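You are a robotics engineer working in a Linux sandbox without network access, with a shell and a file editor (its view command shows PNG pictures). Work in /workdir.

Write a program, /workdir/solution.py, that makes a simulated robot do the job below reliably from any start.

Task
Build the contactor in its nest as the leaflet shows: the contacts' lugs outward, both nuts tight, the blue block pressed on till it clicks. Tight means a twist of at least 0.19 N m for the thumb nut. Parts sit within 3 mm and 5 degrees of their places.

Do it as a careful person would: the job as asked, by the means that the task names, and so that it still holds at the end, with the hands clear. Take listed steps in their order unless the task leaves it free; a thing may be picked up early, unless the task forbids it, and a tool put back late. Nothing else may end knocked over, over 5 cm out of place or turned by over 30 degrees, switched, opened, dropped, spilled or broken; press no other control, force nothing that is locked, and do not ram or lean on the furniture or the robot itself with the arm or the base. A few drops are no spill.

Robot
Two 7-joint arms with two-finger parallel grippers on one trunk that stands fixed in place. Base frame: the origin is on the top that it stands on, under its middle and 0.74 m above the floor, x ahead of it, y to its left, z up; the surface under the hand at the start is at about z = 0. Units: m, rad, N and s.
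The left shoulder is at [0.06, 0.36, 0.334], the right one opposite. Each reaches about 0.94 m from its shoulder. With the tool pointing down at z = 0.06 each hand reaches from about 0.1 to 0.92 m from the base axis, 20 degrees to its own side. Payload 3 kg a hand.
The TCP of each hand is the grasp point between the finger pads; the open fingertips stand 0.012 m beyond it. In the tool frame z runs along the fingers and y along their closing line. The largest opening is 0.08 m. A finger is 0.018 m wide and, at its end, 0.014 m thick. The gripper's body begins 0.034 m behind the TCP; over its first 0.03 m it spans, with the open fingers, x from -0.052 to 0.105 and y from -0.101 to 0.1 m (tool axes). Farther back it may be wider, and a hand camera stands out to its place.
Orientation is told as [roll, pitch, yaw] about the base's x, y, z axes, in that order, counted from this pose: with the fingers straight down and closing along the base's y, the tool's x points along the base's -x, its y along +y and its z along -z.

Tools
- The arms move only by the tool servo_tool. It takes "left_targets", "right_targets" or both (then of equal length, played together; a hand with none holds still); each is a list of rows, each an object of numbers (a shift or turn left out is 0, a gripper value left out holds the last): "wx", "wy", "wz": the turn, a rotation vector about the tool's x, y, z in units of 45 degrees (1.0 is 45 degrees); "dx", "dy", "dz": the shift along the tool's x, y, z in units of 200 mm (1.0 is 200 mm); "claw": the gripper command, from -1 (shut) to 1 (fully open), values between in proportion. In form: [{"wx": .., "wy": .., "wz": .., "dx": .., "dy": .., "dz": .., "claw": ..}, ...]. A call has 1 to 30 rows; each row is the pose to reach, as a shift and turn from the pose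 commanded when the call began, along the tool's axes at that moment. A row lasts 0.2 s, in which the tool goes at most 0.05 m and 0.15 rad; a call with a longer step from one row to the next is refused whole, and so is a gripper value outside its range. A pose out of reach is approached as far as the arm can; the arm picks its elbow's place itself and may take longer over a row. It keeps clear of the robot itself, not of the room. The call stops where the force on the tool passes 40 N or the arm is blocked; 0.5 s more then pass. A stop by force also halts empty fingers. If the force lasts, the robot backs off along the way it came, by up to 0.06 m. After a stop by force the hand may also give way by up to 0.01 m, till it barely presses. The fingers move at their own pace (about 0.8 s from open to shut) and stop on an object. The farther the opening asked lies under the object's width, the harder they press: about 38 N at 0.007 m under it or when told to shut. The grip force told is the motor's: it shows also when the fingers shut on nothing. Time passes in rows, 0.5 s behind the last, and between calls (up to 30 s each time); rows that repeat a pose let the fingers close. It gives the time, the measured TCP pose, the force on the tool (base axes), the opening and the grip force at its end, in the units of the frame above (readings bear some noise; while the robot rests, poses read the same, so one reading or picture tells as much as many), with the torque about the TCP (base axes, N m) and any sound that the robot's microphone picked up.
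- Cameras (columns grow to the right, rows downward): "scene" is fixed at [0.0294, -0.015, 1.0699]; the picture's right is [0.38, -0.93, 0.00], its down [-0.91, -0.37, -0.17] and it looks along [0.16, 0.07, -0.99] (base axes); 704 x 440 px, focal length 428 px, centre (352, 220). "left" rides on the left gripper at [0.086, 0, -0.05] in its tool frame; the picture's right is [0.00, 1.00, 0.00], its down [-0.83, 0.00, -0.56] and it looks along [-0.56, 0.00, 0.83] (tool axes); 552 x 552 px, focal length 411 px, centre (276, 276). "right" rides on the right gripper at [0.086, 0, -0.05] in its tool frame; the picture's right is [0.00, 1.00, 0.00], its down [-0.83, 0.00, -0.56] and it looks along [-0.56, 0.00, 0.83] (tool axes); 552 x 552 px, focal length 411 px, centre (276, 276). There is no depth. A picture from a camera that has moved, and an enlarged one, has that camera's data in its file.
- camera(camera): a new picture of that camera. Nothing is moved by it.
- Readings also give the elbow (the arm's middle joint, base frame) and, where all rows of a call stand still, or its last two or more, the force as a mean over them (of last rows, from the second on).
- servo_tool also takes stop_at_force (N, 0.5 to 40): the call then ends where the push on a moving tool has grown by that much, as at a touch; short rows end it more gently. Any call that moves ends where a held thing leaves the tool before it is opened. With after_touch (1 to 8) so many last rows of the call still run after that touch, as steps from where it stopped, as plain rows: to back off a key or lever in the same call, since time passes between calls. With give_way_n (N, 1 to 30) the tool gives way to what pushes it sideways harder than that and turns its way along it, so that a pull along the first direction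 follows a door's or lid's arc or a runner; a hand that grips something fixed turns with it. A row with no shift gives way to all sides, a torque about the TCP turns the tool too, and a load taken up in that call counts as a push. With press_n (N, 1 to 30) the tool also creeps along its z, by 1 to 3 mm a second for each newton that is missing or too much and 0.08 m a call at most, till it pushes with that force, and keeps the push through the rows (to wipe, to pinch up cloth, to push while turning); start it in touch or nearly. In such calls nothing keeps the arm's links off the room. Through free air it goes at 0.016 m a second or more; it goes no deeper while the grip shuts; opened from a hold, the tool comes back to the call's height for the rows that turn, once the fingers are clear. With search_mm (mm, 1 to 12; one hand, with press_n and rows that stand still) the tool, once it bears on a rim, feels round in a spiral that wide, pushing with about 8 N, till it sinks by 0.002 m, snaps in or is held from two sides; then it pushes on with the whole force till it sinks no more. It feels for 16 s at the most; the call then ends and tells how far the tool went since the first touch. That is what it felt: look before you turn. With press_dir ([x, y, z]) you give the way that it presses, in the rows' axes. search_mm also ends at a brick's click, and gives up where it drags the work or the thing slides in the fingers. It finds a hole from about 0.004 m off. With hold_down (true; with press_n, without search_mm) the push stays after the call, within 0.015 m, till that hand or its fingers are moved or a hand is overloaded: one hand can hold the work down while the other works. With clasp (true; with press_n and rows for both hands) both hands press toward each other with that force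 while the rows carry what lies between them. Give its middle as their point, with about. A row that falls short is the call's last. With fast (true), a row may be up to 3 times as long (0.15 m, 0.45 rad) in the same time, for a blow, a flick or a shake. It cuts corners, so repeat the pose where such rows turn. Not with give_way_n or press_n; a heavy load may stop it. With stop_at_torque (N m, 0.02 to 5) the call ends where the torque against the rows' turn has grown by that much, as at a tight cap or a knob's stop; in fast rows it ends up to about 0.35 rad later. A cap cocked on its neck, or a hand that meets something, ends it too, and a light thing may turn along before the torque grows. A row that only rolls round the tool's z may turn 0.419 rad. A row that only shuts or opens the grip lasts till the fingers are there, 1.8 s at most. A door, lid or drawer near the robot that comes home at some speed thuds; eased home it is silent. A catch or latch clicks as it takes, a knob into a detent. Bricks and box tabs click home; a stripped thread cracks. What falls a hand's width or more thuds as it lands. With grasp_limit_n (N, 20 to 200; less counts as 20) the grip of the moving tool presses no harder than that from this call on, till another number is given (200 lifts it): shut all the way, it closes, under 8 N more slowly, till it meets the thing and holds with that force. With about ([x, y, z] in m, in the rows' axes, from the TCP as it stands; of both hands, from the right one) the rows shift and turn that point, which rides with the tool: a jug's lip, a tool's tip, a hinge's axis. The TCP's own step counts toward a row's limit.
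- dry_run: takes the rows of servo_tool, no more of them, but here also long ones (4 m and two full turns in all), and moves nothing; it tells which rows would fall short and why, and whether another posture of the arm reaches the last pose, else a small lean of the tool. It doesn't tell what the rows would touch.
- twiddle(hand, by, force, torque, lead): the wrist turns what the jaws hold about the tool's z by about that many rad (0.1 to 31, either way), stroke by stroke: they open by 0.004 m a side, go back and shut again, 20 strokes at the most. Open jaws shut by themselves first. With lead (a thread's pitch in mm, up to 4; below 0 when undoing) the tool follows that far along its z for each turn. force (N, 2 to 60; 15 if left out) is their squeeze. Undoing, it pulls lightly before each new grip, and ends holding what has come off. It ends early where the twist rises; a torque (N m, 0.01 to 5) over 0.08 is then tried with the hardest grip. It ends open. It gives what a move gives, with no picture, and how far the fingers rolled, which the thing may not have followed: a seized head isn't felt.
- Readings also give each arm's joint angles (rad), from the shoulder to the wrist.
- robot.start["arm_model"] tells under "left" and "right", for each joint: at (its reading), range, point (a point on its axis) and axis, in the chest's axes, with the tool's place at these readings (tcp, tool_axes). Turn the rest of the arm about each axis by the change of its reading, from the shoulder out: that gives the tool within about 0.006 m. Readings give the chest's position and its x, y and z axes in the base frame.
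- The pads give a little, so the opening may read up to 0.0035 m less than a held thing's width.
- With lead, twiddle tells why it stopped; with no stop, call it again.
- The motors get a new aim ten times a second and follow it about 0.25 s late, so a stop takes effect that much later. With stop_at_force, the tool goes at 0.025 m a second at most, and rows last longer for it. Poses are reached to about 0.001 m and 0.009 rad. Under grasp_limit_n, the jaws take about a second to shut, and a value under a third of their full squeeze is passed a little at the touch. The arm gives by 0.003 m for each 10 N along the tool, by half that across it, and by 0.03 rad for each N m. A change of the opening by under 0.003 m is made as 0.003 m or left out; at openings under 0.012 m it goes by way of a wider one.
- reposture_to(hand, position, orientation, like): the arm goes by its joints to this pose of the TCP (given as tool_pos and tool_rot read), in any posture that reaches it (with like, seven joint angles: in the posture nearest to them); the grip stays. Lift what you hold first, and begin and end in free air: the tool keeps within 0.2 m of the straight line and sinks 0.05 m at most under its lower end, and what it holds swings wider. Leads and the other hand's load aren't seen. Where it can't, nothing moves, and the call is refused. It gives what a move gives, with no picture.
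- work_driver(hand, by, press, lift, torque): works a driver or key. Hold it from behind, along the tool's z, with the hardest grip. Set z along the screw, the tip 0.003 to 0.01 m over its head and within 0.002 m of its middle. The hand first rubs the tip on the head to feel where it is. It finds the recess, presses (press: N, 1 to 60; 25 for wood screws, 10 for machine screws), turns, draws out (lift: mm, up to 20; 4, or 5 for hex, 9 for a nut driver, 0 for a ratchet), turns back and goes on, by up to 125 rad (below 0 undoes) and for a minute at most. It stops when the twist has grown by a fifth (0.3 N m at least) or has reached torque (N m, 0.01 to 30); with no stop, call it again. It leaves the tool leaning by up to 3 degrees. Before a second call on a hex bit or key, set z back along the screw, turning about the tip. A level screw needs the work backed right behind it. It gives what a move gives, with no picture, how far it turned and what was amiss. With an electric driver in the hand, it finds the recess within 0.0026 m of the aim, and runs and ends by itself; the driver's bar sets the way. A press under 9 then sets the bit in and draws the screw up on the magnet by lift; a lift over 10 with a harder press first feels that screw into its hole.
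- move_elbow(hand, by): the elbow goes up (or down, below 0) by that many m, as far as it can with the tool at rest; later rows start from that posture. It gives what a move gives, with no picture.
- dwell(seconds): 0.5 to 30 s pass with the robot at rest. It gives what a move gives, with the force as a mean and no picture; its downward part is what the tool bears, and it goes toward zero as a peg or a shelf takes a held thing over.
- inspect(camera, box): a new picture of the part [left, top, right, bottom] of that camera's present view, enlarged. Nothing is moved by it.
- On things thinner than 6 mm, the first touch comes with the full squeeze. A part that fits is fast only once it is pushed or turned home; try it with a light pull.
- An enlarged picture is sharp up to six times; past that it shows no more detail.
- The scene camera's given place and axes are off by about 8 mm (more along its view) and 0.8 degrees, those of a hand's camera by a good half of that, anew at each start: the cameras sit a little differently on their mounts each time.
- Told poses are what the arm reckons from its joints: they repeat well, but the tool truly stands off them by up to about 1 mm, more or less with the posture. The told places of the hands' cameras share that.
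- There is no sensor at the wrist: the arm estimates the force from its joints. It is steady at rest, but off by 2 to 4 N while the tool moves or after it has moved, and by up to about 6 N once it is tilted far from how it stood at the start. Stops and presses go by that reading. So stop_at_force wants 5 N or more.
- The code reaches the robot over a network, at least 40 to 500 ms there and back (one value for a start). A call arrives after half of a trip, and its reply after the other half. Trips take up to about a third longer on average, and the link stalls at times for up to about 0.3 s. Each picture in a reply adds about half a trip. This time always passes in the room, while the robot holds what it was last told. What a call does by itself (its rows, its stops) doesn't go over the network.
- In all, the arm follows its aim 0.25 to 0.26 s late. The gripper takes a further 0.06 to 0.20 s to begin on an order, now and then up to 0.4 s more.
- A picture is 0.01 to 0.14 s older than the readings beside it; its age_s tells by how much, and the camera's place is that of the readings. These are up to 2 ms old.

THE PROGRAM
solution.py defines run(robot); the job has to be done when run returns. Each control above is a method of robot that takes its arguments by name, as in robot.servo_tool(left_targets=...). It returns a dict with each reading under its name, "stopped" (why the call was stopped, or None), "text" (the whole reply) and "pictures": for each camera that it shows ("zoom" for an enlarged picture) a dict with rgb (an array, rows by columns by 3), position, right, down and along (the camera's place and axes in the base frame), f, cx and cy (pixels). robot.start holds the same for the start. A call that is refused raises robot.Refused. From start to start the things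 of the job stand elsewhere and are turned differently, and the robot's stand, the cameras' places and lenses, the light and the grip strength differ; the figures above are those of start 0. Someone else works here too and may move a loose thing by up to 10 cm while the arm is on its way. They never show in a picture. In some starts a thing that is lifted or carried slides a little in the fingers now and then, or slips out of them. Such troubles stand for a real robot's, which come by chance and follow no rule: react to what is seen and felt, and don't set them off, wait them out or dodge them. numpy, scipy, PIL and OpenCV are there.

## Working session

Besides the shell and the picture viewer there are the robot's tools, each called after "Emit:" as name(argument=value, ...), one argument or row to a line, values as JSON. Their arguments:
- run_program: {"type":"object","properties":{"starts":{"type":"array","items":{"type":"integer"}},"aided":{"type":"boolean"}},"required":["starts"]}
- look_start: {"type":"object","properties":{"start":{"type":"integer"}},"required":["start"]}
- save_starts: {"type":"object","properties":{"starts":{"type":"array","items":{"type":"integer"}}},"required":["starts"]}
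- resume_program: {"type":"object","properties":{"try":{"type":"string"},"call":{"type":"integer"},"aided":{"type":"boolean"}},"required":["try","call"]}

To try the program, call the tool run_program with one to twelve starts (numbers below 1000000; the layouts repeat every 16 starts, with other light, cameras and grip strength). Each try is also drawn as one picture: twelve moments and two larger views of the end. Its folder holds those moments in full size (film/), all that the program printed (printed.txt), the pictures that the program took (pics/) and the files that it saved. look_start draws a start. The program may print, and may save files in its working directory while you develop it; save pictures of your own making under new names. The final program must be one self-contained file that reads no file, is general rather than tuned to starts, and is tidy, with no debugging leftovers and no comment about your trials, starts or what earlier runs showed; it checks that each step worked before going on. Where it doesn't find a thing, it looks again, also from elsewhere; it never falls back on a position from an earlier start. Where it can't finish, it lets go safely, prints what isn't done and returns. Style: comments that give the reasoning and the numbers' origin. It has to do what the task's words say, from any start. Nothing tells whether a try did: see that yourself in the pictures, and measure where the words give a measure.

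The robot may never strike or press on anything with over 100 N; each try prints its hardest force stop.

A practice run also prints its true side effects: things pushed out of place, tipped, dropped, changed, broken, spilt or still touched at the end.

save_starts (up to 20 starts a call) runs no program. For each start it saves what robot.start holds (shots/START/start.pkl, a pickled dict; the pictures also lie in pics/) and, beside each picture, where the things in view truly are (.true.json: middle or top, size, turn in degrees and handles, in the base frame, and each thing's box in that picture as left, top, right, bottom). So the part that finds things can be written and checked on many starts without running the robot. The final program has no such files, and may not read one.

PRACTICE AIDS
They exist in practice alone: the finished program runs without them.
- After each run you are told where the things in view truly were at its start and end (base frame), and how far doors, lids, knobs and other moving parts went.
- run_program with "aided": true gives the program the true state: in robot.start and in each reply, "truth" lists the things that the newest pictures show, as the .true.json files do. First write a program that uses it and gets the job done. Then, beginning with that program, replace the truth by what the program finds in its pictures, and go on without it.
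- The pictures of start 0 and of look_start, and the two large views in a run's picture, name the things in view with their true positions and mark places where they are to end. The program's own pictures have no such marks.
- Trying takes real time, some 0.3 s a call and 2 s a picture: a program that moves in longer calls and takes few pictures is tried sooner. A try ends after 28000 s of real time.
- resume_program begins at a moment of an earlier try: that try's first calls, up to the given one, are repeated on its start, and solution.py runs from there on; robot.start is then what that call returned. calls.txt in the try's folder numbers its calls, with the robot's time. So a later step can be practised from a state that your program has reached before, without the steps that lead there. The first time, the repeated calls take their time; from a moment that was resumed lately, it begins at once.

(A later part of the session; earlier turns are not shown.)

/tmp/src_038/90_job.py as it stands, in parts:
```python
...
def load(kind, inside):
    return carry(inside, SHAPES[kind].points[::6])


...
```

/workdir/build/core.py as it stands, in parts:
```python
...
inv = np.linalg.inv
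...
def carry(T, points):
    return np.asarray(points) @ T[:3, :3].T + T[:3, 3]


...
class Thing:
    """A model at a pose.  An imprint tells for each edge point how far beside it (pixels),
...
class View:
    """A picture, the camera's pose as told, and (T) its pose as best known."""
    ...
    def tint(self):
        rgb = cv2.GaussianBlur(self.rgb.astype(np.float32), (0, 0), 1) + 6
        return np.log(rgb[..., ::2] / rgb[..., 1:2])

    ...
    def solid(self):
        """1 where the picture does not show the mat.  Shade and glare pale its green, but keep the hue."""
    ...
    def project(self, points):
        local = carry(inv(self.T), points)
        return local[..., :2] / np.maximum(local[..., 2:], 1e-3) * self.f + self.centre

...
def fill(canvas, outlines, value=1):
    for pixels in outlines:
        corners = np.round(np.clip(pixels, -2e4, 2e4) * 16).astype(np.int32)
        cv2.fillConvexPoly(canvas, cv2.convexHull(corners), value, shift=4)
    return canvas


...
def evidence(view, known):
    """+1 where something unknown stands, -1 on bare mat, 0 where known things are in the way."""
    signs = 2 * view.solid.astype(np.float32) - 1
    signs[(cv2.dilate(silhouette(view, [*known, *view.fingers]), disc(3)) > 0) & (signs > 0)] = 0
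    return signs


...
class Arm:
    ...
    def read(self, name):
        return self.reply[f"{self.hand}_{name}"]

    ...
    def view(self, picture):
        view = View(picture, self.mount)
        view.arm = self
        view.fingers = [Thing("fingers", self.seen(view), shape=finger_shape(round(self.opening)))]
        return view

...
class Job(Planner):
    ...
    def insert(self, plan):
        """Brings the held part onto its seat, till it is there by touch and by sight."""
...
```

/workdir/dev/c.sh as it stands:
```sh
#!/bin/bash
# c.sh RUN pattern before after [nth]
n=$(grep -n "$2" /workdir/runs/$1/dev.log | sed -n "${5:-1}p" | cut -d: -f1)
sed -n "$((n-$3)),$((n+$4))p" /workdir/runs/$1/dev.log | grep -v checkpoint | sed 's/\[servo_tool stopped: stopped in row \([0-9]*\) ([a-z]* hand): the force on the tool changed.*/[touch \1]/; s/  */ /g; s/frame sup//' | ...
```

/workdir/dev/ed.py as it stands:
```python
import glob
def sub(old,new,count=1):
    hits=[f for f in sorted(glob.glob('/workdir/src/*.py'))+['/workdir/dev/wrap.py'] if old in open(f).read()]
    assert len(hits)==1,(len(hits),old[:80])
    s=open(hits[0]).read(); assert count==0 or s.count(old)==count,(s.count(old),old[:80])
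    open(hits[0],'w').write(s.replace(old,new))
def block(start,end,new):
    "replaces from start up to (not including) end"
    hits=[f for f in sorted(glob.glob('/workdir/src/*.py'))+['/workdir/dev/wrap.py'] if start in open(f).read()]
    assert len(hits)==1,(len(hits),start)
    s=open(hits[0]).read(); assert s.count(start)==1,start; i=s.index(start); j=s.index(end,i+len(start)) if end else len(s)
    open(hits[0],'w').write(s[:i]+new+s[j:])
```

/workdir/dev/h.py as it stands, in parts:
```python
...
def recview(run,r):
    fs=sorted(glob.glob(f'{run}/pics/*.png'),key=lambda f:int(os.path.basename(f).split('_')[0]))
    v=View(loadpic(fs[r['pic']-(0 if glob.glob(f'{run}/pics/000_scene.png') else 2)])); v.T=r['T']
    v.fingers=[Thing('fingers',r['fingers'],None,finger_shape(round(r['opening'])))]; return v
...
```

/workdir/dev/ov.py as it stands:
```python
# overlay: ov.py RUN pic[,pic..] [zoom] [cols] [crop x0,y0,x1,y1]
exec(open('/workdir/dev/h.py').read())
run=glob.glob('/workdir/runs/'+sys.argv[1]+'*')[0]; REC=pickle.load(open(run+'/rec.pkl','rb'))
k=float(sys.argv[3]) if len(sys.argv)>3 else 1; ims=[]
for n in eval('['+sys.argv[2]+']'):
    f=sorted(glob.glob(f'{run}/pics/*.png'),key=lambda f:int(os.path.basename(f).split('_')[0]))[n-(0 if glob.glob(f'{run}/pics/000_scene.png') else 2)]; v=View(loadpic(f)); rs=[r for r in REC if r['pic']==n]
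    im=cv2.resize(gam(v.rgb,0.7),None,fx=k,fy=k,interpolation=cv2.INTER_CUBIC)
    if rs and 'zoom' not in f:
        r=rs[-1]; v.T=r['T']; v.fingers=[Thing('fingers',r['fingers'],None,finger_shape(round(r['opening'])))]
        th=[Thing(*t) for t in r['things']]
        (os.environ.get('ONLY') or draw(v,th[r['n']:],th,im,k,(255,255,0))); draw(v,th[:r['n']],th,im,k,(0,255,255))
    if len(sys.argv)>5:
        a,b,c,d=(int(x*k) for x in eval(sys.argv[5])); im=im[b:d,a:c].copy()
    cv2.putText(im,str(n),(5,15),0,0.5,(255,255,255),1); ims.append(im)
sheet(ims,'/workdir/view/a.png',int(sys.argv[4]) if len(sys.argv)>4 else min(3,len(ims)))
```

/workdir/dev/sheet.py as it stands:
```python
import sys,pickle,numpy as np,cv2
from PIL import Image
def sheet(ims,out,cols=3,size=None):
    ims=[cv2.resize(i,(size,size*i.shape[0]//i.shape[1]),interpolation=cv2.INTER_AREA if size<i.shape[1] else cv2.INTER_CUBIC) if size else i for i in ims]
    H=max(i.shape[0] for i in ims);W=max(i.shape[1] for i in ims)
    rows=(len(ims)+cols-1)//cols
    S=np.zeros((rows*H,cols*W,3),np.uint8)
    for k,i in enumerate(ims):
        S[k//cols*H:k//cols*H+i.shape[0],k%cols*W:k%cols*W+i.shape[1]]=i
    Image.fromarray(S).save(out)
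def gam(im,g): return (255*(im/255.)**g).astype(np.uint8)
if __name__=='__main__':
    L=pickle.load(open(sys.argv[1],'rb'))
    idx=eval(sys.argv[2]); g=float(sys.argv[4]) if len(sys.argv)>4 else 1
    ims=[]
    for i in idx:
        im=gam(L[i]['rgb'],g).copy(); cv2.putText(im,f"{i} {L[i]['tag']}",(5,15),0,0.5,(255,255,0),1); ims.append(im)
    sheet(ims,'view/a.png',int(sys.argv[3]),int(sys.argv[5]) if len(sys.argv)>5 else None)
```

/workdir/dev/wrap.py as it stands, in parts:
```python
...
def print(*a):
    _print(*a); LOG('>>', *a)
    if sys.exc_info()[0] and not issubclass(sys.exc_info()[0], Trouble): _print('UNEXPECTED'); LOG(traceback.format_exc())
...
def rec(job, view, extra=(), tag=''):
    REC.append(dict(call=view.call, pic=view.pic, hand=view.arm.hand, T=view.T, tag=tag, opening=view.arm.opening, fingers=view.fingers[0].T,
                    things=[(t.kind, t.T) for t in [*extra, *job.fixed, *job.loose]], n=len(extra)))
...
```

```bash
cd /workdir && W=200 dev/c.sh 043_start87 "not bare" 6 10;  W=200 dev/c.sh 043_start57 "not bare" 6 8
```

```text
 552 left 2.5
 555 SITS bridge 0.8 -0.3 0.2 0.3 0.2 -0.4 sup 0.93 0.56 0.49 0.46 0.56 pic 162
 557 PICK bridge left (457,-131,0) 129d w 15.8 hand (446,-141,19) 39d tilt 15 -> MAT (380,-140,0) 120d drop None rest 0 0
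 564 took 1.4 0.4 0.9 0.0 0.1 0.0 z 0.6 sup 0.88 open 15.1 pic 164
 568 held 1.3 0.4 0.7 0.1 0.3 0.0 sup 0.62 open 15.1 pic 165
 568 >> Setback: the spot for the bridge is not bare
 568 RECOVER at (367,-147,44) 30d tilt 15 gripping True
 573 held 1.3 0.5 0.6 0.1 0.4 -0.0 sup 0.63 open 15.1 pic 166
 573 >> Setback: the spot for the bridge is not bare
 573 RECOVER at (307,-188,44) 31d tilt 15 gripping True
 578 held 1.3 0.5 0.6 0.2 0.5 0.1 sup 0.62 open 14.8 pic 167
 584 PICK bridge left (379,-219,0) 120d w 45.8 hand (379,-219,17) 120d -> (30,0,83) -0d drop 0.0025 rest 0 0
 593 took -0.8 0.6 0.3 -0.1 0.1 0.2 z 0.5 sup 0.94 open 45.0 pic 171
 598 held -0.7 0.6 0.4 -0.1 0.1 0.3 sup 0.70 open 45.0 pic 172
 598 off -3.0 3.7 27.2 0.2 -0.3 0.5  0.75 F [0.3, 1.2, -2.2]

 66 gone contact (415,-0,0) -81d pic 27
 68 PICK bridge left (338,59,-0) 60d w 45.8 hand (339,61,19) 60d tilt 15 -> MAT (460,80,0) 150d drop None rest 0 0
 75 took -0.7 0.0 0.0 0.2 -0.0 -0.1 z 0.6 sup 0.88 open 45.2 pic 29
 79 held 0.9 -0.3 1.4 -0.2 -0.2 0.4 sup 0.67 open 45.2 pic 30
 79 new contact (454,88,0) -113d rest 0 pic 30
 79 >> Setback: the spot for the bridge is not bare
 79 RECOVER at (458,81,43) 150d tilt 15 gripping True
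 84 held 0.7 -0.3 1.1 -0.2 -0.4 0.3 sup 0.89 open 45.2 pic 31
 86 [touch 5]
 91 PICK contact left (454,88,0) -113d w 20.8 hand (441,94,15) 157d -> MAT (440,-220,0) -120d drop None rest 0 0
 98 took -1.7 -0.0 -0.4 0.2 -0.2 0.9 z -0.2 sup 0.89 open 20.6 pic 34
 102 held -1.7 -0.0 -0.3 0.2 -0.3 0.8 sup 0.82 open 20.6 pic 35
```

```bash
cd /workdir && python dev/ov.py 043_start87 "164,165,166,167" 1 2
```

```text
(no output)
```

View /workdir/view/a.png

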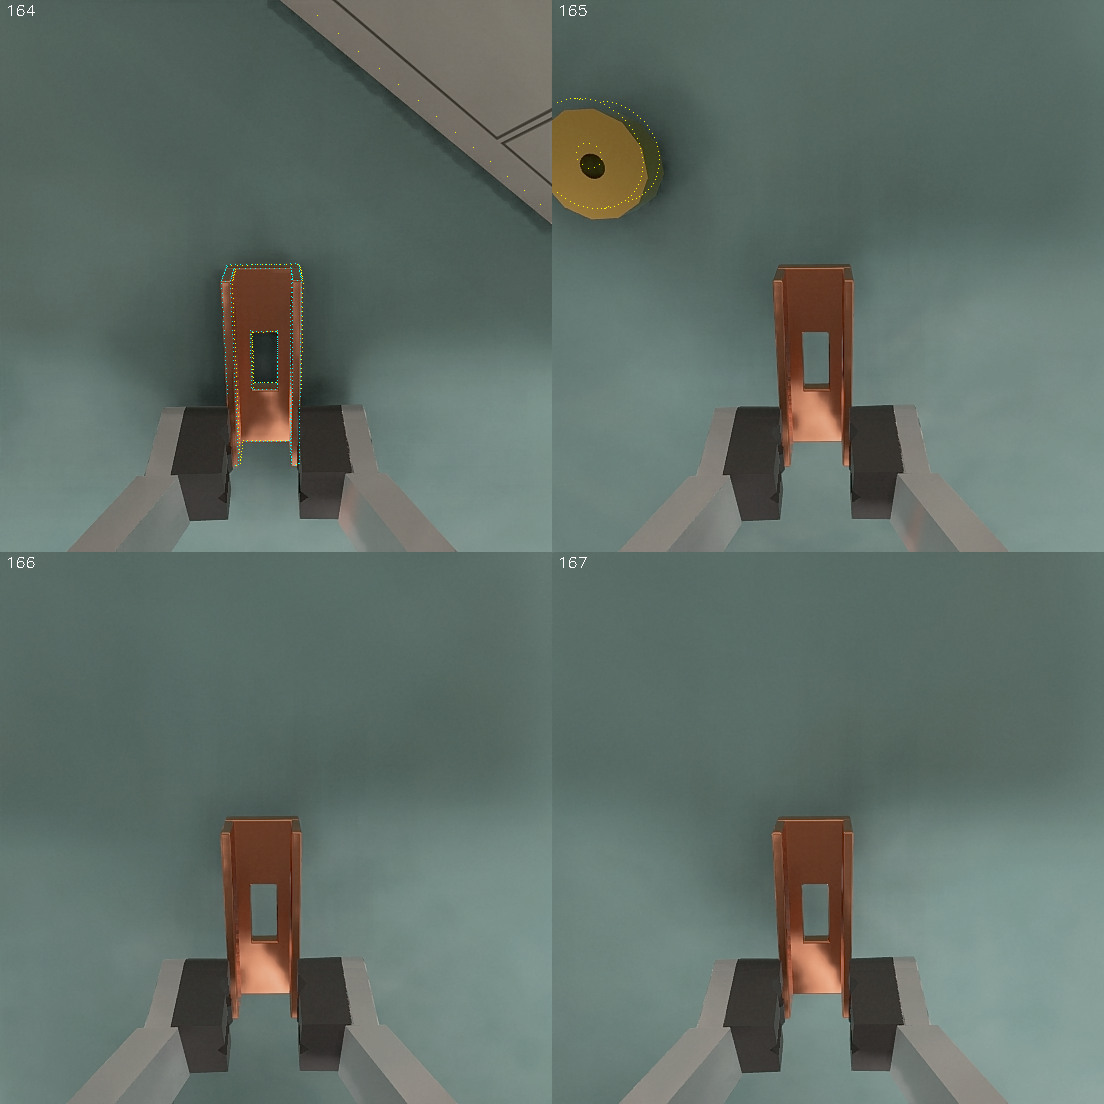

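```bash
cd /workdir && cat src/40_finding* | sed -n 1,140p; cat > dev/t_pale.py <<'E'
exec(open('/workdir/dev/h.py').read())
run='/workdir/runs/043_start87'; REC=pickle.load(open(run+'/rec.pkl','rb'))
ims=[]
for n in (165,166,167):
    r=[r for r in REC if r['pic']==n and r['tag']=='held'][-1]
    v=recview(run,r); th=[Thing(*t) for t in r['things']]
    green = (v.tint[..., 0] < -0.12) & (abs(v.tint[..., 1] + 0.05) < 0.2)
    print(n,green.mean(),np.median(v.tint[green],0),np.percentile(v.tint[green][:,0],[5,50,95]))
    e=evidence(v,th)
    ims.append(np.dstack([v.solid*255]*3).astype(np.uint8)); ims.append(np.dstack([np.clip(e*127+128,0,255)]*3).astype(np.uint8))
sheet(ims,'/workdir/view/a.png',2)
E
python dev/t_pale.py
```

```text
# ---------------------------------------------------------- finding things

def fill(canvas, outlines, value=1):
    for pixels in outlines:
        corners = np.round(np.clip(pixels, -2e4, 2e4) * 16).astype(np.int32)
        cv2.fillConvexPoly(canvas, cv2.convexHull(corners), value, shift=4)
    return canvas


def disc(radius):
    return cv2.getStructuringElement(cv2.MORPH_ELLIPSE, (2 * radius + 1, 2 * radius + 1))


def shrunk(image, factor):
    return cv2.resize(image, None, fx=factor, fy=factor, interpolation=cv2.INTER_AREA)


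def silhouette(view, things):
    hulls = (carry(thing.T, hull) for thing in things for hull in thing.shape.hulls)
    ahead = [hull for hull in hulls if carry(inv(view.T), hull)[:, 2].max() > 0]
    return fill(np.zeros(view.solid.shape, np.uint8), [view.project(hull) for hull in ahead])


def stencil(outlines, rim):
    """A silhouette and the band round it, and where their picture begins."""
    everything = np.vstack(outlines)
    corner = np.floor(everything.min(0)).astype(int) - rim - 1
    size = np.ceil(everything.max(0)).astype(int) + rim + 2 - corner
    inner = fill(np.zeros(size[::-1], np.uint8), [pixels - corner for pixels in outlines])
    cv2.drawContours(inner, cv2.findContours(inner, cv2.RETR_EXTERNAL, cv2.CHAIN_APPROX_SIMPLE)[0], -1, 1, cv2.FILLED)
    return inner, cv2.dilate(inner, disc(rim)) - inner, corner


def best_match(signs, inner, band):
    match = cv2.matchTemplate(signs, np.float32(inner / inner.sum() - band / band.sum()) / 2, cv2.TM_CCORR)
    _, score, _, place = cv2.minMaxLoc(match)
    return score, np.array(place)


def window(image, corner, size):
    """A cut-out that may reach over the picture's border, where it is zero."""
    return cv2.warpAffine(image, np.c_[np.eye(2), -corner], tuple(int(n) for n in size), flags=cv2.INTER_NEAREST)


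def evidence(view, known):
    """+1 where something unknown stands, -1 on bare mat, 0 where known things are in the way."""
    signs = 2 * view.solid.astype(np.float32) - 1
    signs[(cv2.dilate(silhouette(view, [*known, *view.fingers]), disc(3)) > 0) & (signs > 0)] = 0
    return signs


def tinted(tint, kind):
    """How well a tint suits a kind of thing.  Glare washes a colour out, so strong colours get more tolerance."""
    return np.exp(-(norm(tint - TINTS[kind], axis=-1) / (0.3 + 0.8 * norm(TINTS[kind]))) ** 4)


def likeness(view, thing, signs):
    """How well a thing fills its silhouette, how bare the mat is round it, and how true its colour is."""
    outlines = [view.project(carry(thing.T, hull)) for hull in thing.shape.hulls]
    if not view.inside(np.vstack(outlines)).any():
        return 0.0, 0.0, 0.0
    inner, band, corner = stencil(outlines, max(2, int(4 * MM * view.scale(thing.T[:3, 3]))))
    cut, tint = (window(image, corner, inner.shape[::-1]) for image in (signs, view.tint))
    mine = (inner > 0) & (cut > 0)
    if not mine.any():
        return cut[inner > 0].mean(), 0.0, 0.0
    return cut[inner > 0].mean(), -cut[band > 0].mean(), tinted(np.median(tint[mine], 0), thing.kind)


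def guesses(view, signs, blob, kind, rest):
    """The poses of a thing, lying on the mat like rest, whose silhouettes match a blob best."""
    shape = SHAPES[kind]
    middle = carry(rest, shape.middle)
    pixel, area = blob.mean(0), len(blob)
    spot = view.ground(pixel, middle[2])
    shrink = min(1.0, 45 / area ** 0.5)
    small = shrunk(signs, shrink)
    play = int(np.ptp(blob, axis=0).max() * shrink * 0.4) + 2
    period = PERIODS[kind] if abs(rest[2, 2]) > 0.95 else 360
    yaws, found = np.arange(0, max(period, 1), 7.5) * DEG, []
    for yaw in yaws:
        T = flat(*spot, yaw) @ pose(-middle) @ rest
        outlines = [(view.project(carry(T, hull)) + 0.5) * shrink - 0.5 for hull in shape.hulls]
        if not 0.12 < cv2.contourArea(cv2.convexHull(np.vstack(outlines).astype(np.float32))) / area / shrink ** 2 < 3:
            found.append((-1, T))
            continue
        inner, band, corner = stencil(outlines, 3)
        cut = window(small, corner - play, np.array(inner.shape[::-1]) + 2 * play)
        score, place = best_match(cut, inner, band)
        found.append((score, pose(view.ground(pixel + (place - play) / shrink, middle[2]) - spot) @ T))
    scores = np.array([score for score, _ in found])
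    peaks = (scores >= np.roll(scores, 1)) & (scores >= np.roll(scores, -1)) & (scores > max(0.55, scores.max() - 0.1))
    return [found[i][1] for i in np.argsort(-scores) if peaks[i]][:4]


def settle(view, thing, others, play=2):
    """Fits a thing that lies on the mat, within play steps of 1.5 mm; it may turn, but hardly rise or tilt."""
    blur, freedom = max(0.75, 0.8 / (MM * view.scale(thing.T[:3, 3]))), thing.freedom(3, 0.1, 5)
    steps, place = span(play, 2 * blur), pose(thing.T[:3, 3])
    poses = place @ lattice(steps, steps, 0, 0, 0, span(freedom[3:].any(), 3)) @ inv(place) @ thing.T
    sureness, thing.T = best_fit(view, thing, poses, freedom, others, blur, play - 1)
    return sureness


def rate(view, thing, signs, others):
    """Fits a thing that lies on the mat.  Gives its rating by silhouette, colour and edges, and its merit.

    The rating favours a face with few edges; the merit counts the edges that are borne out, against those that are not.
    """
    sureness = settle(view, thing, others)
    filled, bare, colour = likeness(view, thing, signs)
    outline = (filled + bare) / 2 * colour
    merit = outline ** 2 * (sureness - 0.35) * len(view.visible(thing, others)) * (0.8 if thing.rest() else 1)
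    return outline * sureness ** 0.5, merit


def identify(view, signs, blob, choice, known):
    """The thing that explains a blob best, out of a choice of kinds and rests, with its rating."""
    # From too far off nothing can be told; a part shows at least 150 square mm, and the stand under 70000.
    scale = MM * view.scale(view.ground(blob.mean(0))) if len(blob) >= 100 else 0
    if scale <= 0.6 or not 150 < len(blob) / scale ** 2 < 70000:
        return 0, None
    things = (Thing(kind, T) for kind, rest in choice for T in guesses(view, signs, blob, kind, rest))
    rated = [(*rate(view, thing, signs, known), thing) for thing in things if likeness(view, thing, signs)[2] > 0.3]
    rating, merit, best = max(rated, key=rating_of, default=(0, 0, None))
    # Which way up it lies is decided by merit, among the rests that rate nearly as well.
    rivals = [(more, thing) for less, more, thing in rated
              if less > 0.8 * rating and thing.kind == best.kind and thing.rest() != best.rest()]
    return rating, max([(merit, best), *rivals], key=rating_of)[1]


def find(view, kinds, known, fallen=()):
    """The things of these kinds that a picture shows beside the known ones, each with its rating.

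    Kinds named in fallen may lie any way up.
    """
    signs, found = evidence(view, known), []
    count, labels = cv2.connectedComponents(cv2.morphologyEx(np.uint8(signs > 0), cv2.MORPH_OPEN, disc(2)))
    choice = [(kind, rest.T) for kind in kinds for rest in rests(kind)[:None if kind in fallen else 1]]
    for label in range(1, count):
165 0.8353812224322621 [-0.238 -0.069] [-0.257 -0.238 -0.202]
166 0.8684854809913883 [-0.237 -0.069] [-0.261 -0.237 -0.206]
167 0.8694930161730728 [-0.235 -0.072] [-0.255 -0.235 -0.205]
```

View /workdir/view/a.png

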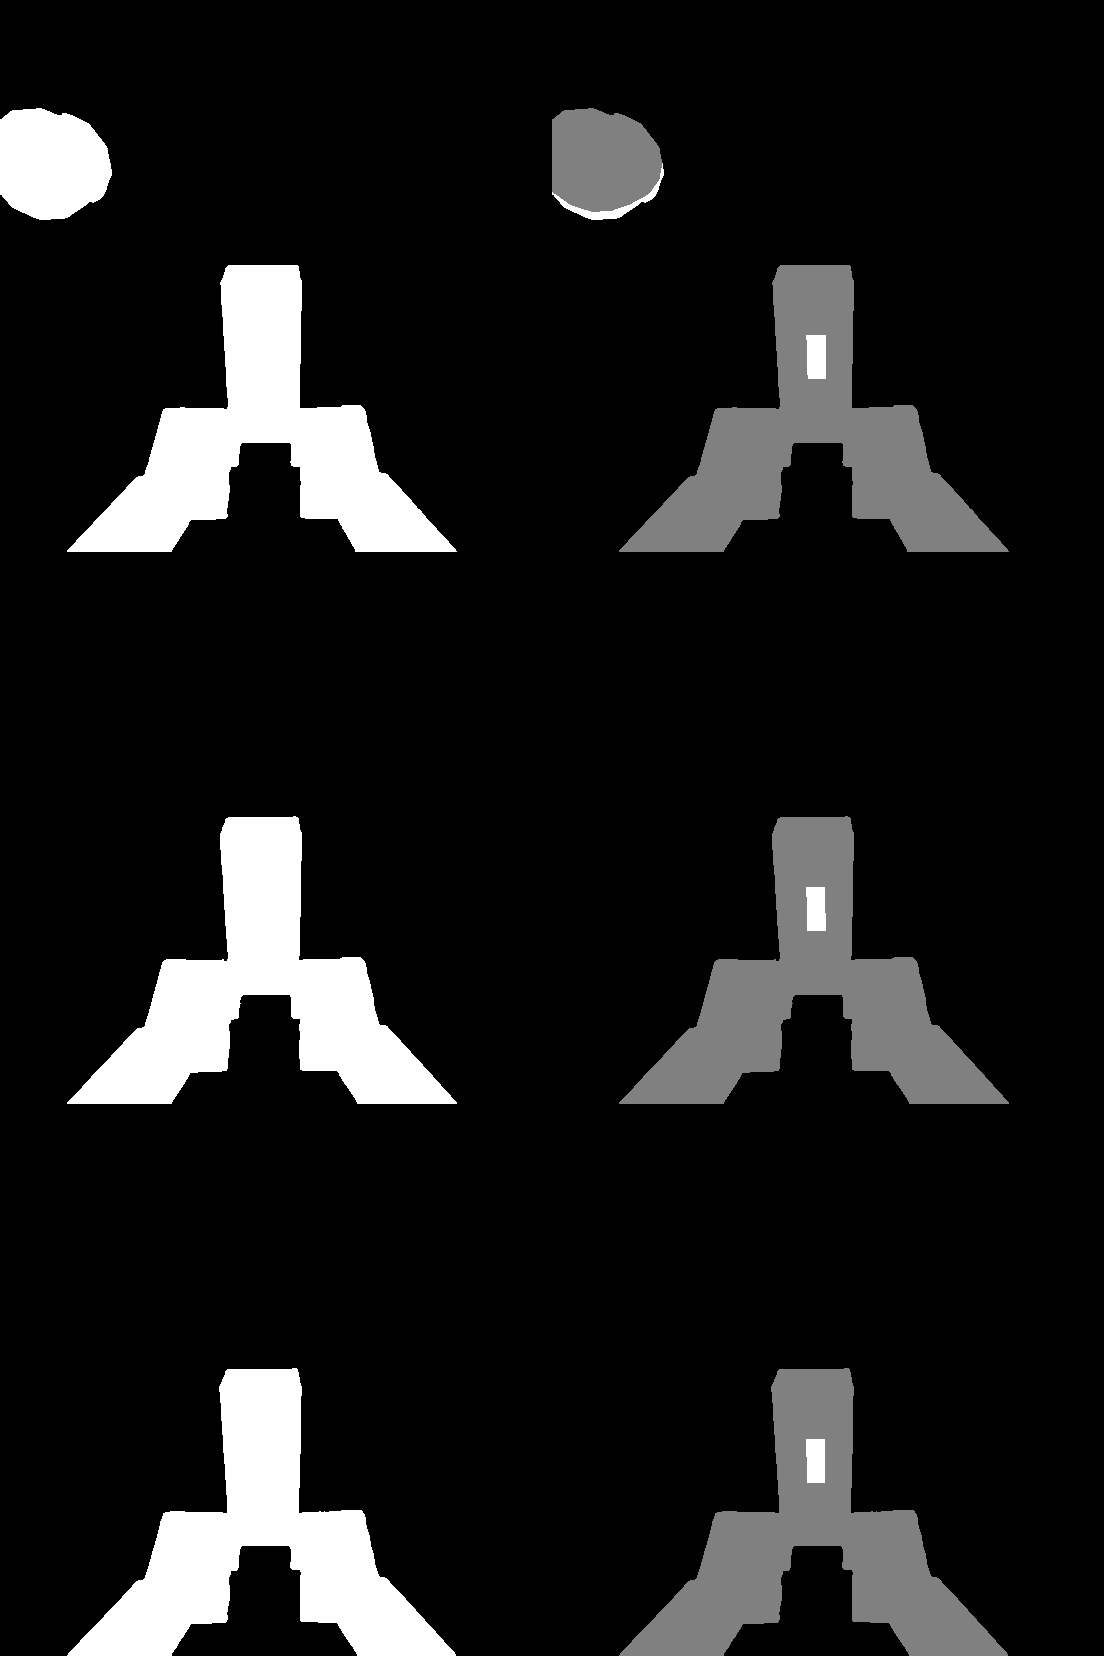

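```bash
cd /workdir && grep -n "silhouette(\|fill(" src/*.py && cp -r src /tmp/src_043 && python - <<'E'
import sys; sys.path.insert(0,'/workdir/dev')
from ed import *
sub('''def disc(radius):''','''def plugged(mask):
    """Fills a mask's holes: bores count as part of the thing round them, as they do in View.solid."""
    outlines, _ = cv2.findContours(mask, cv2.RETR_EXTERNAL, cv2.CHAIN_APPROX_SIMPLE)
    return cv2.drawContours(mask, outlines, -1, 1, cv2.FILLED)


def disc(radius):''')
sub('''    hulls = (carry(thing.T, hull) for thing in things for hull in thing.shape.hulls)
    ahead = [hull for hull in hulls if carry(inv(view.T), hull)[:, 2].max() > 0]
    return fill(np.zeros(view.solid.shape, np.uint8), [view.project(hull) for hull in ahead])
''','''    canvas = np.zeros_like(view.solid)
    for thing in things:
        hulls = (carry(thing.T, hull) for hull in thing.shape.hulls)
        ahead = [view.project(hull) for hull in hulls if carry(inv(view.T), hull)[:, 2].max() > 0]
        canvas |= plugged(fill(np.zeros_like(canvas), ahead))
    return canvas
''')
sub('''    inner = fill(np.zeros(size[::-1], np.uint8), [pixels - corner for pixels in outlines])
    cv2.drawContours(inner, cv2.findContours(inner, cv2.RETR_EXTERNAL, cv2.CHAIN_APPROX_SIMPLE)[0], -1, 1, cv2.FILLED)
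''','''    inner = plugged(fill(np.zeros(size[::-1], np.uint8), [pixels - corner for pixels in outlines]))
''')
E
python dev/t_pale.py; sed -n 140,260p src/40_finding*; cat src/80_bench*
```

```text
src/40_finding.py:3:def fill(canvas, outlines, value=1):
src/40_finding.py:18:def silhouette(view, things):
src/40_finding.py:21:    return fill(np.zeros(view.solid.shape, np.uint8), [view.project(hull) for hull in ahead])
src/40_finding.py:29:    inner = fill(np.zeros(size[::-1], np.uint8), [pixels - corner for pixels in outlines])
src/40_finding.py:48:    signs[(cv2.dilate(silhouette(view, [*known, *view.fingers]), disc(3)) > 0) & (signs > 0)] = 0
src/40_finding.py:186:        inner = fill(np.zeros((48, 48), np.uint8),
src/60_room.py:39:            fill(heights, [(layer[:, :2] - self.ORIGIN) / MM], float(layer[:, 2].max()))
src/80_bench.py:177:            elif np.mean(signs[silhouette(view, [part]) > 0] == 0) < 0.15:      # not merely hidden
src/90_job.py:283:        unknown = evidence(view, [*self.fixed, *self.loose, part])[silhouette(view, [landed]) > 0] > 0
165 0.8353812224322621 [-0.238 -0.069] [-0.257 -0.238 -0.202]
166 0.8684854809913883 [-0.237 -0.069] [-0.261 -0.237 -0.206]
167 0.8694930161730728 [-0.235 -0.072] [-0.255 -0.235 -0.205]
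def find(view, kinds, known, fallen=()):
    """The things of these kinds that a picture shows beside the known ones, each with its rating.

    Kinds named in fallen may lie any way up.
    """
    signs, found = evidence(view, known), []
    count, labels = cv2.connectedComponents(cv2.morphologyEx(np.uint8(signs > 0), cv2.MORPH_OPEN, disc(2)))
    choice = [(kind, rest.T) for kind in kinds for rest in rests(kind)[:None if kind in fallen else 1]]
    for label in range(1, count):
        for _ in range(3):      # things that overlap in the picture make one blob
            rating, best = identify(view, signs, np.argwhere((labels == label) & (signs > 0))[:, ::-1], choice, known)
            if rating < 0.3:
                break
            found.append((rating, best))
            signs = evidence(view, [*known, *(thing for _, thing in found)])
    return found


def attitudes(kind):
    """The ways in which a part may be turned as it lies on others: up to 45 degrees off a rest."""
    tilts = [T for T in lattice(0, 0, 0, span(3, 15), span(3, 15), 0) if tilt_of(T) < 48 * DEG]
    for rest in rests(kind):
        period = PERIODS[kind] if abs(rest.T[2, 2]) > 0.95 else 360
        for angle, tilt in itertools.product(range(0, period or 1, 15), tilts):
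            yield (tilt @ flat(yaw=angle * DEG) @ rest.T)[:3, :3]


def discount(view, known):
    """Dims the edges in a view's grain that the known things account for."""
    lines = np.zeros(view.solid.shape, np.uint8)
    for thing in known:
        _, pixels, normals = view.edges(thing, view.visible(thing, known))
        for pixel, along in zip(pixels, 2 * normals[:, ::-1] * (1, -1)):
            cv2.line(lines, *np.round([pixel - along, pixel + along]).astype(int).tolist(), 1, 3)
    view.grain = view.grain * (1 - np.float32(0.8) * lines[..., None])


def suspects(view, kind, point, known):
    """Rough guesses, from one picture, at a part that lies anyhow near point; the likeliest first."""
    shape, signs, eye = SHAPES[kind], evidence(view, known), view.T[:3, 3]
    # The part is made 44 pixels long, so that half a step of turn moves its ends by about three.
    shrink = 44 / (norm(shape.high - shape.low) * view.scale(point))
    colour = np.where(signs < 0, -1, tinted(view.tint, kind) * (3 + signs) / 4 - 0.2)
    image = shrunk(np.float32(np.dstack([view.grain, colour])), shrink)
    # All stamps are laid on all places within 80 mm that have some of the part's colour.
    centre, reach = view.project(point) * shrink, int(0.08 * view.scale(point) * shrink)
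    cut = window(cv2.GaussianBlur(image, (0, 0), 1), np.round(centre) - reach - 24, [2 * reach + 48] * 2)
    patches = np.lib.stride_tricks.sliding_window_view(cut, (48, 48, 3))[:, :, 0]
    promise = cv2.blur(cut[..., 2].clip(0) * norm(cut[..., :2], axis=2), (25, 25))[24:-23, 24:-23]
    y, x = np.unravel_index(np.argsort(-promise, None)[:2500], promise.shape)
    turns, stamps = list(attitudes(kind)), []
    for axes in turns:
        thing, stamp = Thing(kind, pose(point - axes @ shape.middle, axes)), np.zeros((48, 48, 3), np.float32)
        _, pixels, normals = view.edges(thing, view.visible(thing, ()))
        inner = fill(np.zeros((48, 48), np.uint8),
                     [view.project(carry(thing.T, hull)) * shrink - centre + 24 for hull in shape.hulls])
        band = cv2.dilate(inner, disc(3)) - inner
        stamp[..., 2] = 0.25 * (inner / inner.sum() - band / band.sum())
        cells = np.clip(np.round(pixels * shrink - centre + 24).astype(int), 0, 47)
        doubled = np.c_[normals[:, 0] ** 2 - normals[:, 1] ** 2, 2 * normals.prod(1)]
        np.add.at(stamp[..., :2], (cells[:, 1], cells[:, 0]), doubled / max(len(cells), 1))
        stamps.append(stamp.ravel())
    scores = np.array(stamps) @ patches[y, x].reshape(len(x), -1).T
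    for i in np.argsort(-scores.max(1)):
        best = scores[i].argmax()
        spot = view.ground(view.project(point) + (np.array([x[best], y[best]]) - reach) / shrink, point[2])
        # Seen in another direction, a part looks the same if it is turned along with the line of sight.
        axes = turn(*np.cross(unit(point - eye), unit(spot - eye))) @ turns[i]
        yield Thing(kind, pose(spot - axes @ shape.middle, axes))


def best_move(views, thing, moves, blur):
    """Of these moves about a thing's middle, the one that suits all views best: its rating, and the thing so moved."""
    poses = pose(thing.middle()) @ moves @ pose(-thing.middle()) @ thing.T
    scores = sum(scan(view, thing, poses, (), blur) for view in views)
    return scores.max(), Thing(thing.kind, poses[scores.argmax()])


def pinned(views, thing, known):
    """Fits a suspect to all views, from coarse to fine.  Gives its support, and the thing."""
    size = norm(thing.shape.high - thing.shape.low) / MM
    for step in (6, 4, 2):
        moves = lattice(*[span(1, step * size / 150)] * 3, *[span(1, step)] * 3)
        thing = best_move(views, thing, moves, step * size / 200)[1]
    fit(views, {thing: spread(2, 2, 2, 4, 4, 4)}, known, (1.5, 1.2, 1, 0.7, 0.5, 0.5))
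    # It cannot lie within another thing or the mat, and about a third of its edges have to be in sight.
    inner = thing.middle() + 0.85 * (carry(thing.T, thing.shape.points) - thing.middle())
    clash = np.mean(sum(other.shape.holds(carry(inv(other.T), inner)) for other in known) + (inner[:, 2] < 0) > 0)
    twin = any(other.kind == thing.kind and norm(other.middle() - thing.middle()) < 4 * MM for other in known)
    marks = np.concatenate([borne_out(view, thing, known) for view in views])
    return marks.sum() / max(len(marks), 0.33 * len(inner) * len(views)) - clash - twin, thing


def find_propped(views, kind, point, known):
    """The best pose that several views bear out for a part that lies anyhow near point, and its support."""
    size, rough, starts = norm(SHAPES[kind].high - SHAPES[kind].low) / MM, [], []
    for view in views:
        discount(view, known)
    for view in views:
        for thing in itertools.islice(suspects(view, kind, point, known), 200):
            # One view does not tell the depth, nor the tilt well; the others do.
            ray = unit(thing.middle() - view.T[:3, 3])
            moves = np.array([pose(depth * MM * ray) for depth in span(16, 2.5)])
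            rough.append(best_move(views, thing, moves, size / 40))
    for _, thing in sorted(rough, key=rating_of, reverse=True):
        if all(norm(untwist(inv(other.T) @ thing.T) / spread(10, 10, 10, 25, 25, 25)) > 1 for other in starts):
            starts.append(thing)
        if len(starts) == 20:
            break
    return max((pinned(views, thing, known) for thing in starts), key=rating_of, default=(0, None))


def follow(view, part, others):
    """Follows a held part by its imprint, as the camera rides with the fingers.  Gives the support.

    Between the pads a part can slide and swing about the closing line, and turn a little about the hand's axis.
    """
    hand = view.fingers[0].T
    inside, pads = inv(hand) @ part.T, hand @ flat(z=-8 * MM)
    freedom = np.kron(np.eye(2), abs(inside[:3, :3].T)) @ spread(2, 0.6, 2, 0.6, 2, 1.4)
    freedom[5] *= bool(PERIODS[part.kind])
# --------------------------------------------------- knowing what is where

DOWN = -34.28 * DEG         # the lean at which a hand's camera looks straight down
# Where the camera goes to survey the mat: x, y and height.  The first four cover it;
# the rest see past the arms' feet, the post and the frame, and out to the arms' reach.
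STATIONS = [(0.28, 0.45, 0.55), (0.28, 0.15, 0.55), (0.28, -0.15, 0.55), (0.28, -0.45, 0.55),
            (0.16, -0.1, 0.42), (0.45, -0.15, 0.5), (0.45, -0.6, 0.5), (0.16, -0.65, 0.5),
            (0.16, 0.1, 0.42), (0.45, 0.15, 0.5), (0.45, 0.6, 0.5), (0.16, 0.65, 0.5)]
CLOSER = [(x, y, 0.33) for y in span(4, 0.15) for x in (0.2, 0.42)]      # for what those have not shown


def viewpoint(point, yaw, distance, lean=0.0):
    """The hand's pose from which its camera looks at a point."""
    axes = turn(z=yaw) @ turn(y=lean)
    return pose(point - axes @ (CAMERA[:3, 3] + distance * CAMERA[:3, 2]), axes)


def round_about(point, yaw, distance):
    """Viewpoints of a point, beginning with those that are nearest to this heading and distance."""
    return (viewpoint(point, yaw + roll, distance + more, lean)
            for roll in (0, 0.7, -0.7, 1.5, -1.5) for more in (0, 0.07) for lean in (-15 * DEG, DOWN))


class Bench:
    """What stands where, and the ways of the arms among it."""

    def __init__(self, robot):
        self.robot = robot
        self.arms = [Arm(robot, hand) for hand in ("left", "right")]
        self.frame = self.nest = self.leaflet = None
        self.plinth = Thing("plinth", np.eye(4))
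        self.loose, self.placed = [], []
        self.fallen = set()     # the kinds of which a part may lie another way up

    @property
    def assembly(self):
        return [self.frame, self.nest, *self.placed] if self.frame else []

    @property
    def fixed(self):
        return [*self.assembly, self.plinth] + ([self.leaflet] if self.leaflet else [])

    def relief(self):
        return Relief(self.fixed + self.loose)

    def besides(self, part):
        return self.fixed + [other for other in self.loose if other is not part]

    def crowded(self, part):
        """Whether another thing stands within 4 mm of a part."""
        return Relief(self.besides(part)).under(carry(part.T, part.shape.points), 4).max() > 0

    def at_frame(self, point):
        return norm(point[:2] - self.frame.T[:2, 3]) < 0.1

    def wanted(self):
        """How many of each kind have still to be built in."""
        return Counter({step.kind: len(step.seats) for step in STEPS}) - Counter(part.kind for part in self.placed)

    def missing(self):
        return self.wanted() - Counter(part.kind for part in self.loose)

    def go(self, arm, goal, opening=None, load=None, relief=None):
        """Takes the hand to goal by a clear way, if there is one that the arm can follow; says whether it got there."""
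        way = (relief or self.relief()).route(arm, arm.aim, goal, load)
        if way is None or not arm.can(thinned(way), opening):
            return False
        try:
            arm.move(way, opening)
        except OutOfReach:
            return False
        arm.aim = arm.told()        # the robot rounds each aim, and that would add up
        return True

    def travel(self, arm, goal, **options):
        """Goes there once the other arm is out of the way."""
        self.clear_for(arm)
        return self.go(arm, goal, **options)

    def look_from(self, arm, poses):
        """A view from the first of these poses that the hand has reach and ample room for, or None."""
        relief = self.relief()
        for T in poses:
            roomy = arm.strain([T])[0] < 1 and relief.tightness(arm, T, WIDE) == 0
            if roomy and self.travel(arm, T, opening=WIDE, relief=relief):
                return arm.look()
        return None

    def park(self, arm):
        if not arm.parked:
            self.go(arm, arm.home)
            arm.unwind()

    def clear_for(self, arm):
        for other in self.arms:
            if other is not arm:
                self.park(other)

    def survey(self, stations):
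        for x, y, height in stations:
            arm = self.arms[int(y < 0)]
            if self.travel(arm, viewpoint((x, y, 0), np.pi, height, DOWN), opening=WIDE):
                yield arm.look_closely()

    def take_stock(self):
        """Finds the frame and the leaflet, gauges the cameras on the frame, and then finds the parts."""
        for arm in self.arms:
            arm.unwind()
        views, stands = [], []
        for view in self.survey(STATIONS):
            views.append(view)
            stands += find(view, ["stand"], [])
            if len(views) >= 4:
                self.leaflet = find_leaflet(views) or self.leaflet
                if self.leaflet and any(rating > 0.45 for rating, _ in stands):
                    break
        else:
            raise Trouble("the frame or the leaflet is not to be seen")
        T = max(stands, key=rating_of)[1].T
        self.frame, self.nest = Thing("frame", T), Thing("nest", T)
        for arm in reversed(self.arms):
            self.gauge(arm)
        for view in views:
            view.T = view.told @ view.arm.mount
        self.leaflet = find_leaflet(views) or self.leaflet
        fit(views, {self.leaflet: spread(4, 4, 0, 0, 0, 1.5)}, reaches=(8, 6, 4, 3))
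        self.merge(found for view in views for found in find(view, self.wanted(), self.fixed))
        self.search(self.wanted(), STATIONS[4:])

    def gauge(self, arm):
        """Measures how the camera truly sits on the hand, from views of the frame from all round."""
        middle = carry(self.frame.T, (0, 0, 0.04))
        outward = np.r_[unit(middle[:2] - arm.shoulder[:2]), 0]
        inward = np.arctan2(-outward[1], -outward[0])

        def look(roll, distance):
            yaw = inward + arm.side * roll * DEG
            return self.look_from(arm, (viewpoint(middle + shift * outward, yaw, distance + more)
                                        for shift in (0, 0.05, 0.1) for more in (0, 0.06)))

        for rolls in ((80, 10, -70, -150), (-120, -40, 40, 100)):
            views = list(filter(None, map(look, rolls, (0.33, 0.26, 0.33, 0.26))))
            stand = Thing("stand", self.frame.T)
            mount, sureness = calibrated(views, stand)
            if sureness > 0.45:
                break
        else:
            raise Trouble(f"the {arm.hand} camera could not be gauged on the frame")
        arm.mount = arm.mount @ mount
        self.frame.T = self.nest.T = stand.T
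        fit(views, {self.frame: spread(0.7, 0.7, 0, 0, 0, 0.7), self.nest: spread(0.7, 0.7, 0, 0, 0, 0.7)})

    def merge(self, finds):
        """Adds the best rated finds to the loose parts; a second find in the same place is the same part."""
        for rating, part in sorted(finds, key=rating_of, reverse=True):
            near = any(other.shape.near(carry(inv(other.T), part.middle()), 6 * MM) for other in self.loose)
            if not near and (rating > 0.6 or rating > 0.45 and part.kind in self.missing()):
                self.loose.append(part)

    def note(self, view, held=()):
        """Brings the loose parts up to date with a picture: forgets those that are gone, adds those that have come.

        Gives those that it shows to be still there.
        """
        around, sure, doubted = [*self.fixed, *held], [], []
        signs = evidence(view, around)
        for part in list(self.loose):
            if part.propped() or not view.inside(view.project(part.corners())).all():
                continue
            trial = Thing(part.kind, part.T)
            sureness = settle(view, trial, [*self.besides(part), *held], 5)
            filled, _, colour = likeness(view, trial, signs)
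            if filled > 0.75 and colour > 0.5 and sureness > 0.4:
                sure.append(part)
                if MM * view.scale(part.T[:3, 3]) > 1.2:        # a coarser picture would not better its pose
                    part.T = trial.T
            elif np.mean(signs[silhouette(view, [part]) > 0] == 0) < 0.15:      # not merely hidden
                self.loose.remove(part)
                if likeness(view, part, signs)[0] > 0.2:
                    doubted.append(part)
        self.merge(find(view, self.wanted(), around + self.loose, self.fallen))
        # Where something still stands and nothing better was found, the old part is kept.
        self.merge((0.5, part) for part in doubted)
        return sure

    def reconsider(self, view, part):
        """Judges anew, from close by, which way up a part lies."""
        for rating, thing in find(view, [part.kind], self.besides(part), self.fallen):
            change = inv(part.T) @ thing.T
            turned = min(norm(untwist(change @ twin)[3:]) for twin in symmetries(part.kind)) > 15 * DEG
            if rating > 0.6 and turned and part.shape.near(carry(change, part.shape.middle), 6 * MM):
                part.T = thing.T

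    def search(self, kinds, stations):
        """Looks over the mat till no part of these kinds is missing; says whether that came about."""
        looks = self.survey(stations)
        while set(kinds) & set(self.missing()):
            view = next(looks, None)
            if view is None:
                return False
            self.note(view)
        return True

    def nooks(self, near):
        """Where a falling part may have been caught, nearest first: at the loose parts, round the frame and on it."""
        points = [np.r_[point[:2], 0.015] for point in (near, *(part.middle() for part in self.loose))]
        points += list(carry(self.frame.T, [(0, 0, 0.05), (0, 0, 0.097), *((0.08 * s, 0, 0.015) for s in BOTH),
                                            *((0, 0.06 * s, 0.015) for s in BOTH)]))
        chosen = []
        for point in sorted(points, key=lambda point: norm(point - near)):
            if all(norm(point - other) > 0.045 for other in chosen):
                chosen.append(point)
        return chosen

    def close_views(self, point):
        """Views of a point from three sides; none if neither hand gets at least two."""
        for arm in sorted(self.arms, key=lambda arm: -arm.side * point[1]):
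            inward = np.arctan2(*(arm.shoulder - point)[1::-1])
            views = list(filter(None, (self.look_from(arm, round_about(point, inward + arm.side * roll * DEG, 0.2))
                                       for roll in (35, -45, -125))))
            if len(views) > 1:
                return views
        return []

    def hunt(self, kind, points):
        """Looks closely round these points for a part that may lie on or against others; says whether it found one."""
        for point in points:
            views = self.close_views(point)
            if self.at_frame(point):
                for view in views:
                    self.register(view)
            known = [thing for thing in self.fixed + self.loose if norm(thing.middle() - point) < 0.25]
            sureness, part = find_propped(views, kind, point, known)
            if sureness > 0.5:
                if not part.propped():
                    part.T = flat(*part.stance()[:2, 3], 0, yaw_of(part.stance())) @ rests(kind)[part.rest()].T
                self.loose.append(part)
                return True
        return False

    def find_again(self, kind, near):
        """Looks for a part that has got lost: where it was last, then all over the mat and in every nook."""
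        self.fallen.add(kind)
        before, nooks, overhead = list(self.loose), self.nooks(near), (max(near[0], 0.16), near[1], 0.35)
        for arm in self.arms:
            if not arm.parked:
                self.note(arm.look())
        for stations, points in (([overhead], nooks[:2]), (STATIONS, nooks[2:]), (CLOSER, [])):
            if self.search([kind], stations) or self.hunt(kind, points):
                break
        for part in [part for part in self.loose if part.kind == kind and part not in before and not part.propped()]:
            if self.crowded(part):      # from above, a part that leans on its neighbour may seem to lie flat
                self.loose.remove(part)
                if not self.hunt(kind, [part.middle()]):
                    self.loose.append(part)

    def register(self, view, held=()):
        """Corrects a view by the assembly, so that it tells places on the frame truly; gives the assembly's support."""
        told, riders, landmarks = view.T, [*view.fingers, *held], self.assembly
        inside, everything = [inv(told) @ thing.T for thing in riders], [*landmarks, *held]
        # The arm stands off its told pose by a few millimetres, differently in each posture.
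        play = spread(1.5, 1.5, 1.5, 0.12, 0.12, 0.12)

        def place(T):
            view.T = T
            for thing, relative in zip(riders, inside):
                thing.T = T @ relative

        def aligned(T):
            place(T)
            fit([view], dict.fromkeys(landmarks), held, (2.5, 1.8, 1.2, 0.9), play)
            marks = np.concatenate([borne_out(view, thing, everything) for thing in landmarks])
            return marks.sum() / max(len(marks), 100), view.T

        sureness, T = aligned(view.arm.slack @ told)
        if sureness < 0.65:     # it may have latched on to the wrong edges: a wider search, on the plainest landmark
            place(told)
            plainest = max(landmarks, key=lambda thing: len(view.visible(thing, everything)))
            poses = plainest.T @ lattice(span(5, 1.3), span(5, 1.3), span(1, 2), 0, 0, 0)
            others = [thing for thing in everything if thing is not plainest]
            sighting = best_fit(view, plainest, poses, play, others, 0.7)[1]
            sureness, T = max((sureness, T), aligned(plainest.T @ inv(sighting) @ told), key=rating_of)
        if sureness > 0.45:
            place(T)
            settled = {part: spread(0.3, 0.3, 0.2, 0.2, 0.2, 0.3) for part in self.placed}
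            fit([view], {self.frame: None, self.nest: spread(0.3, 0.3, 0, 0, 0, 0.2), **settled}, held,
                (1.2, 0.9, 0.7, 0.5), play)
            view.arm.slack = view.T @ inv(told)
        place(view.arm.slack @ told)
        return sureness
```

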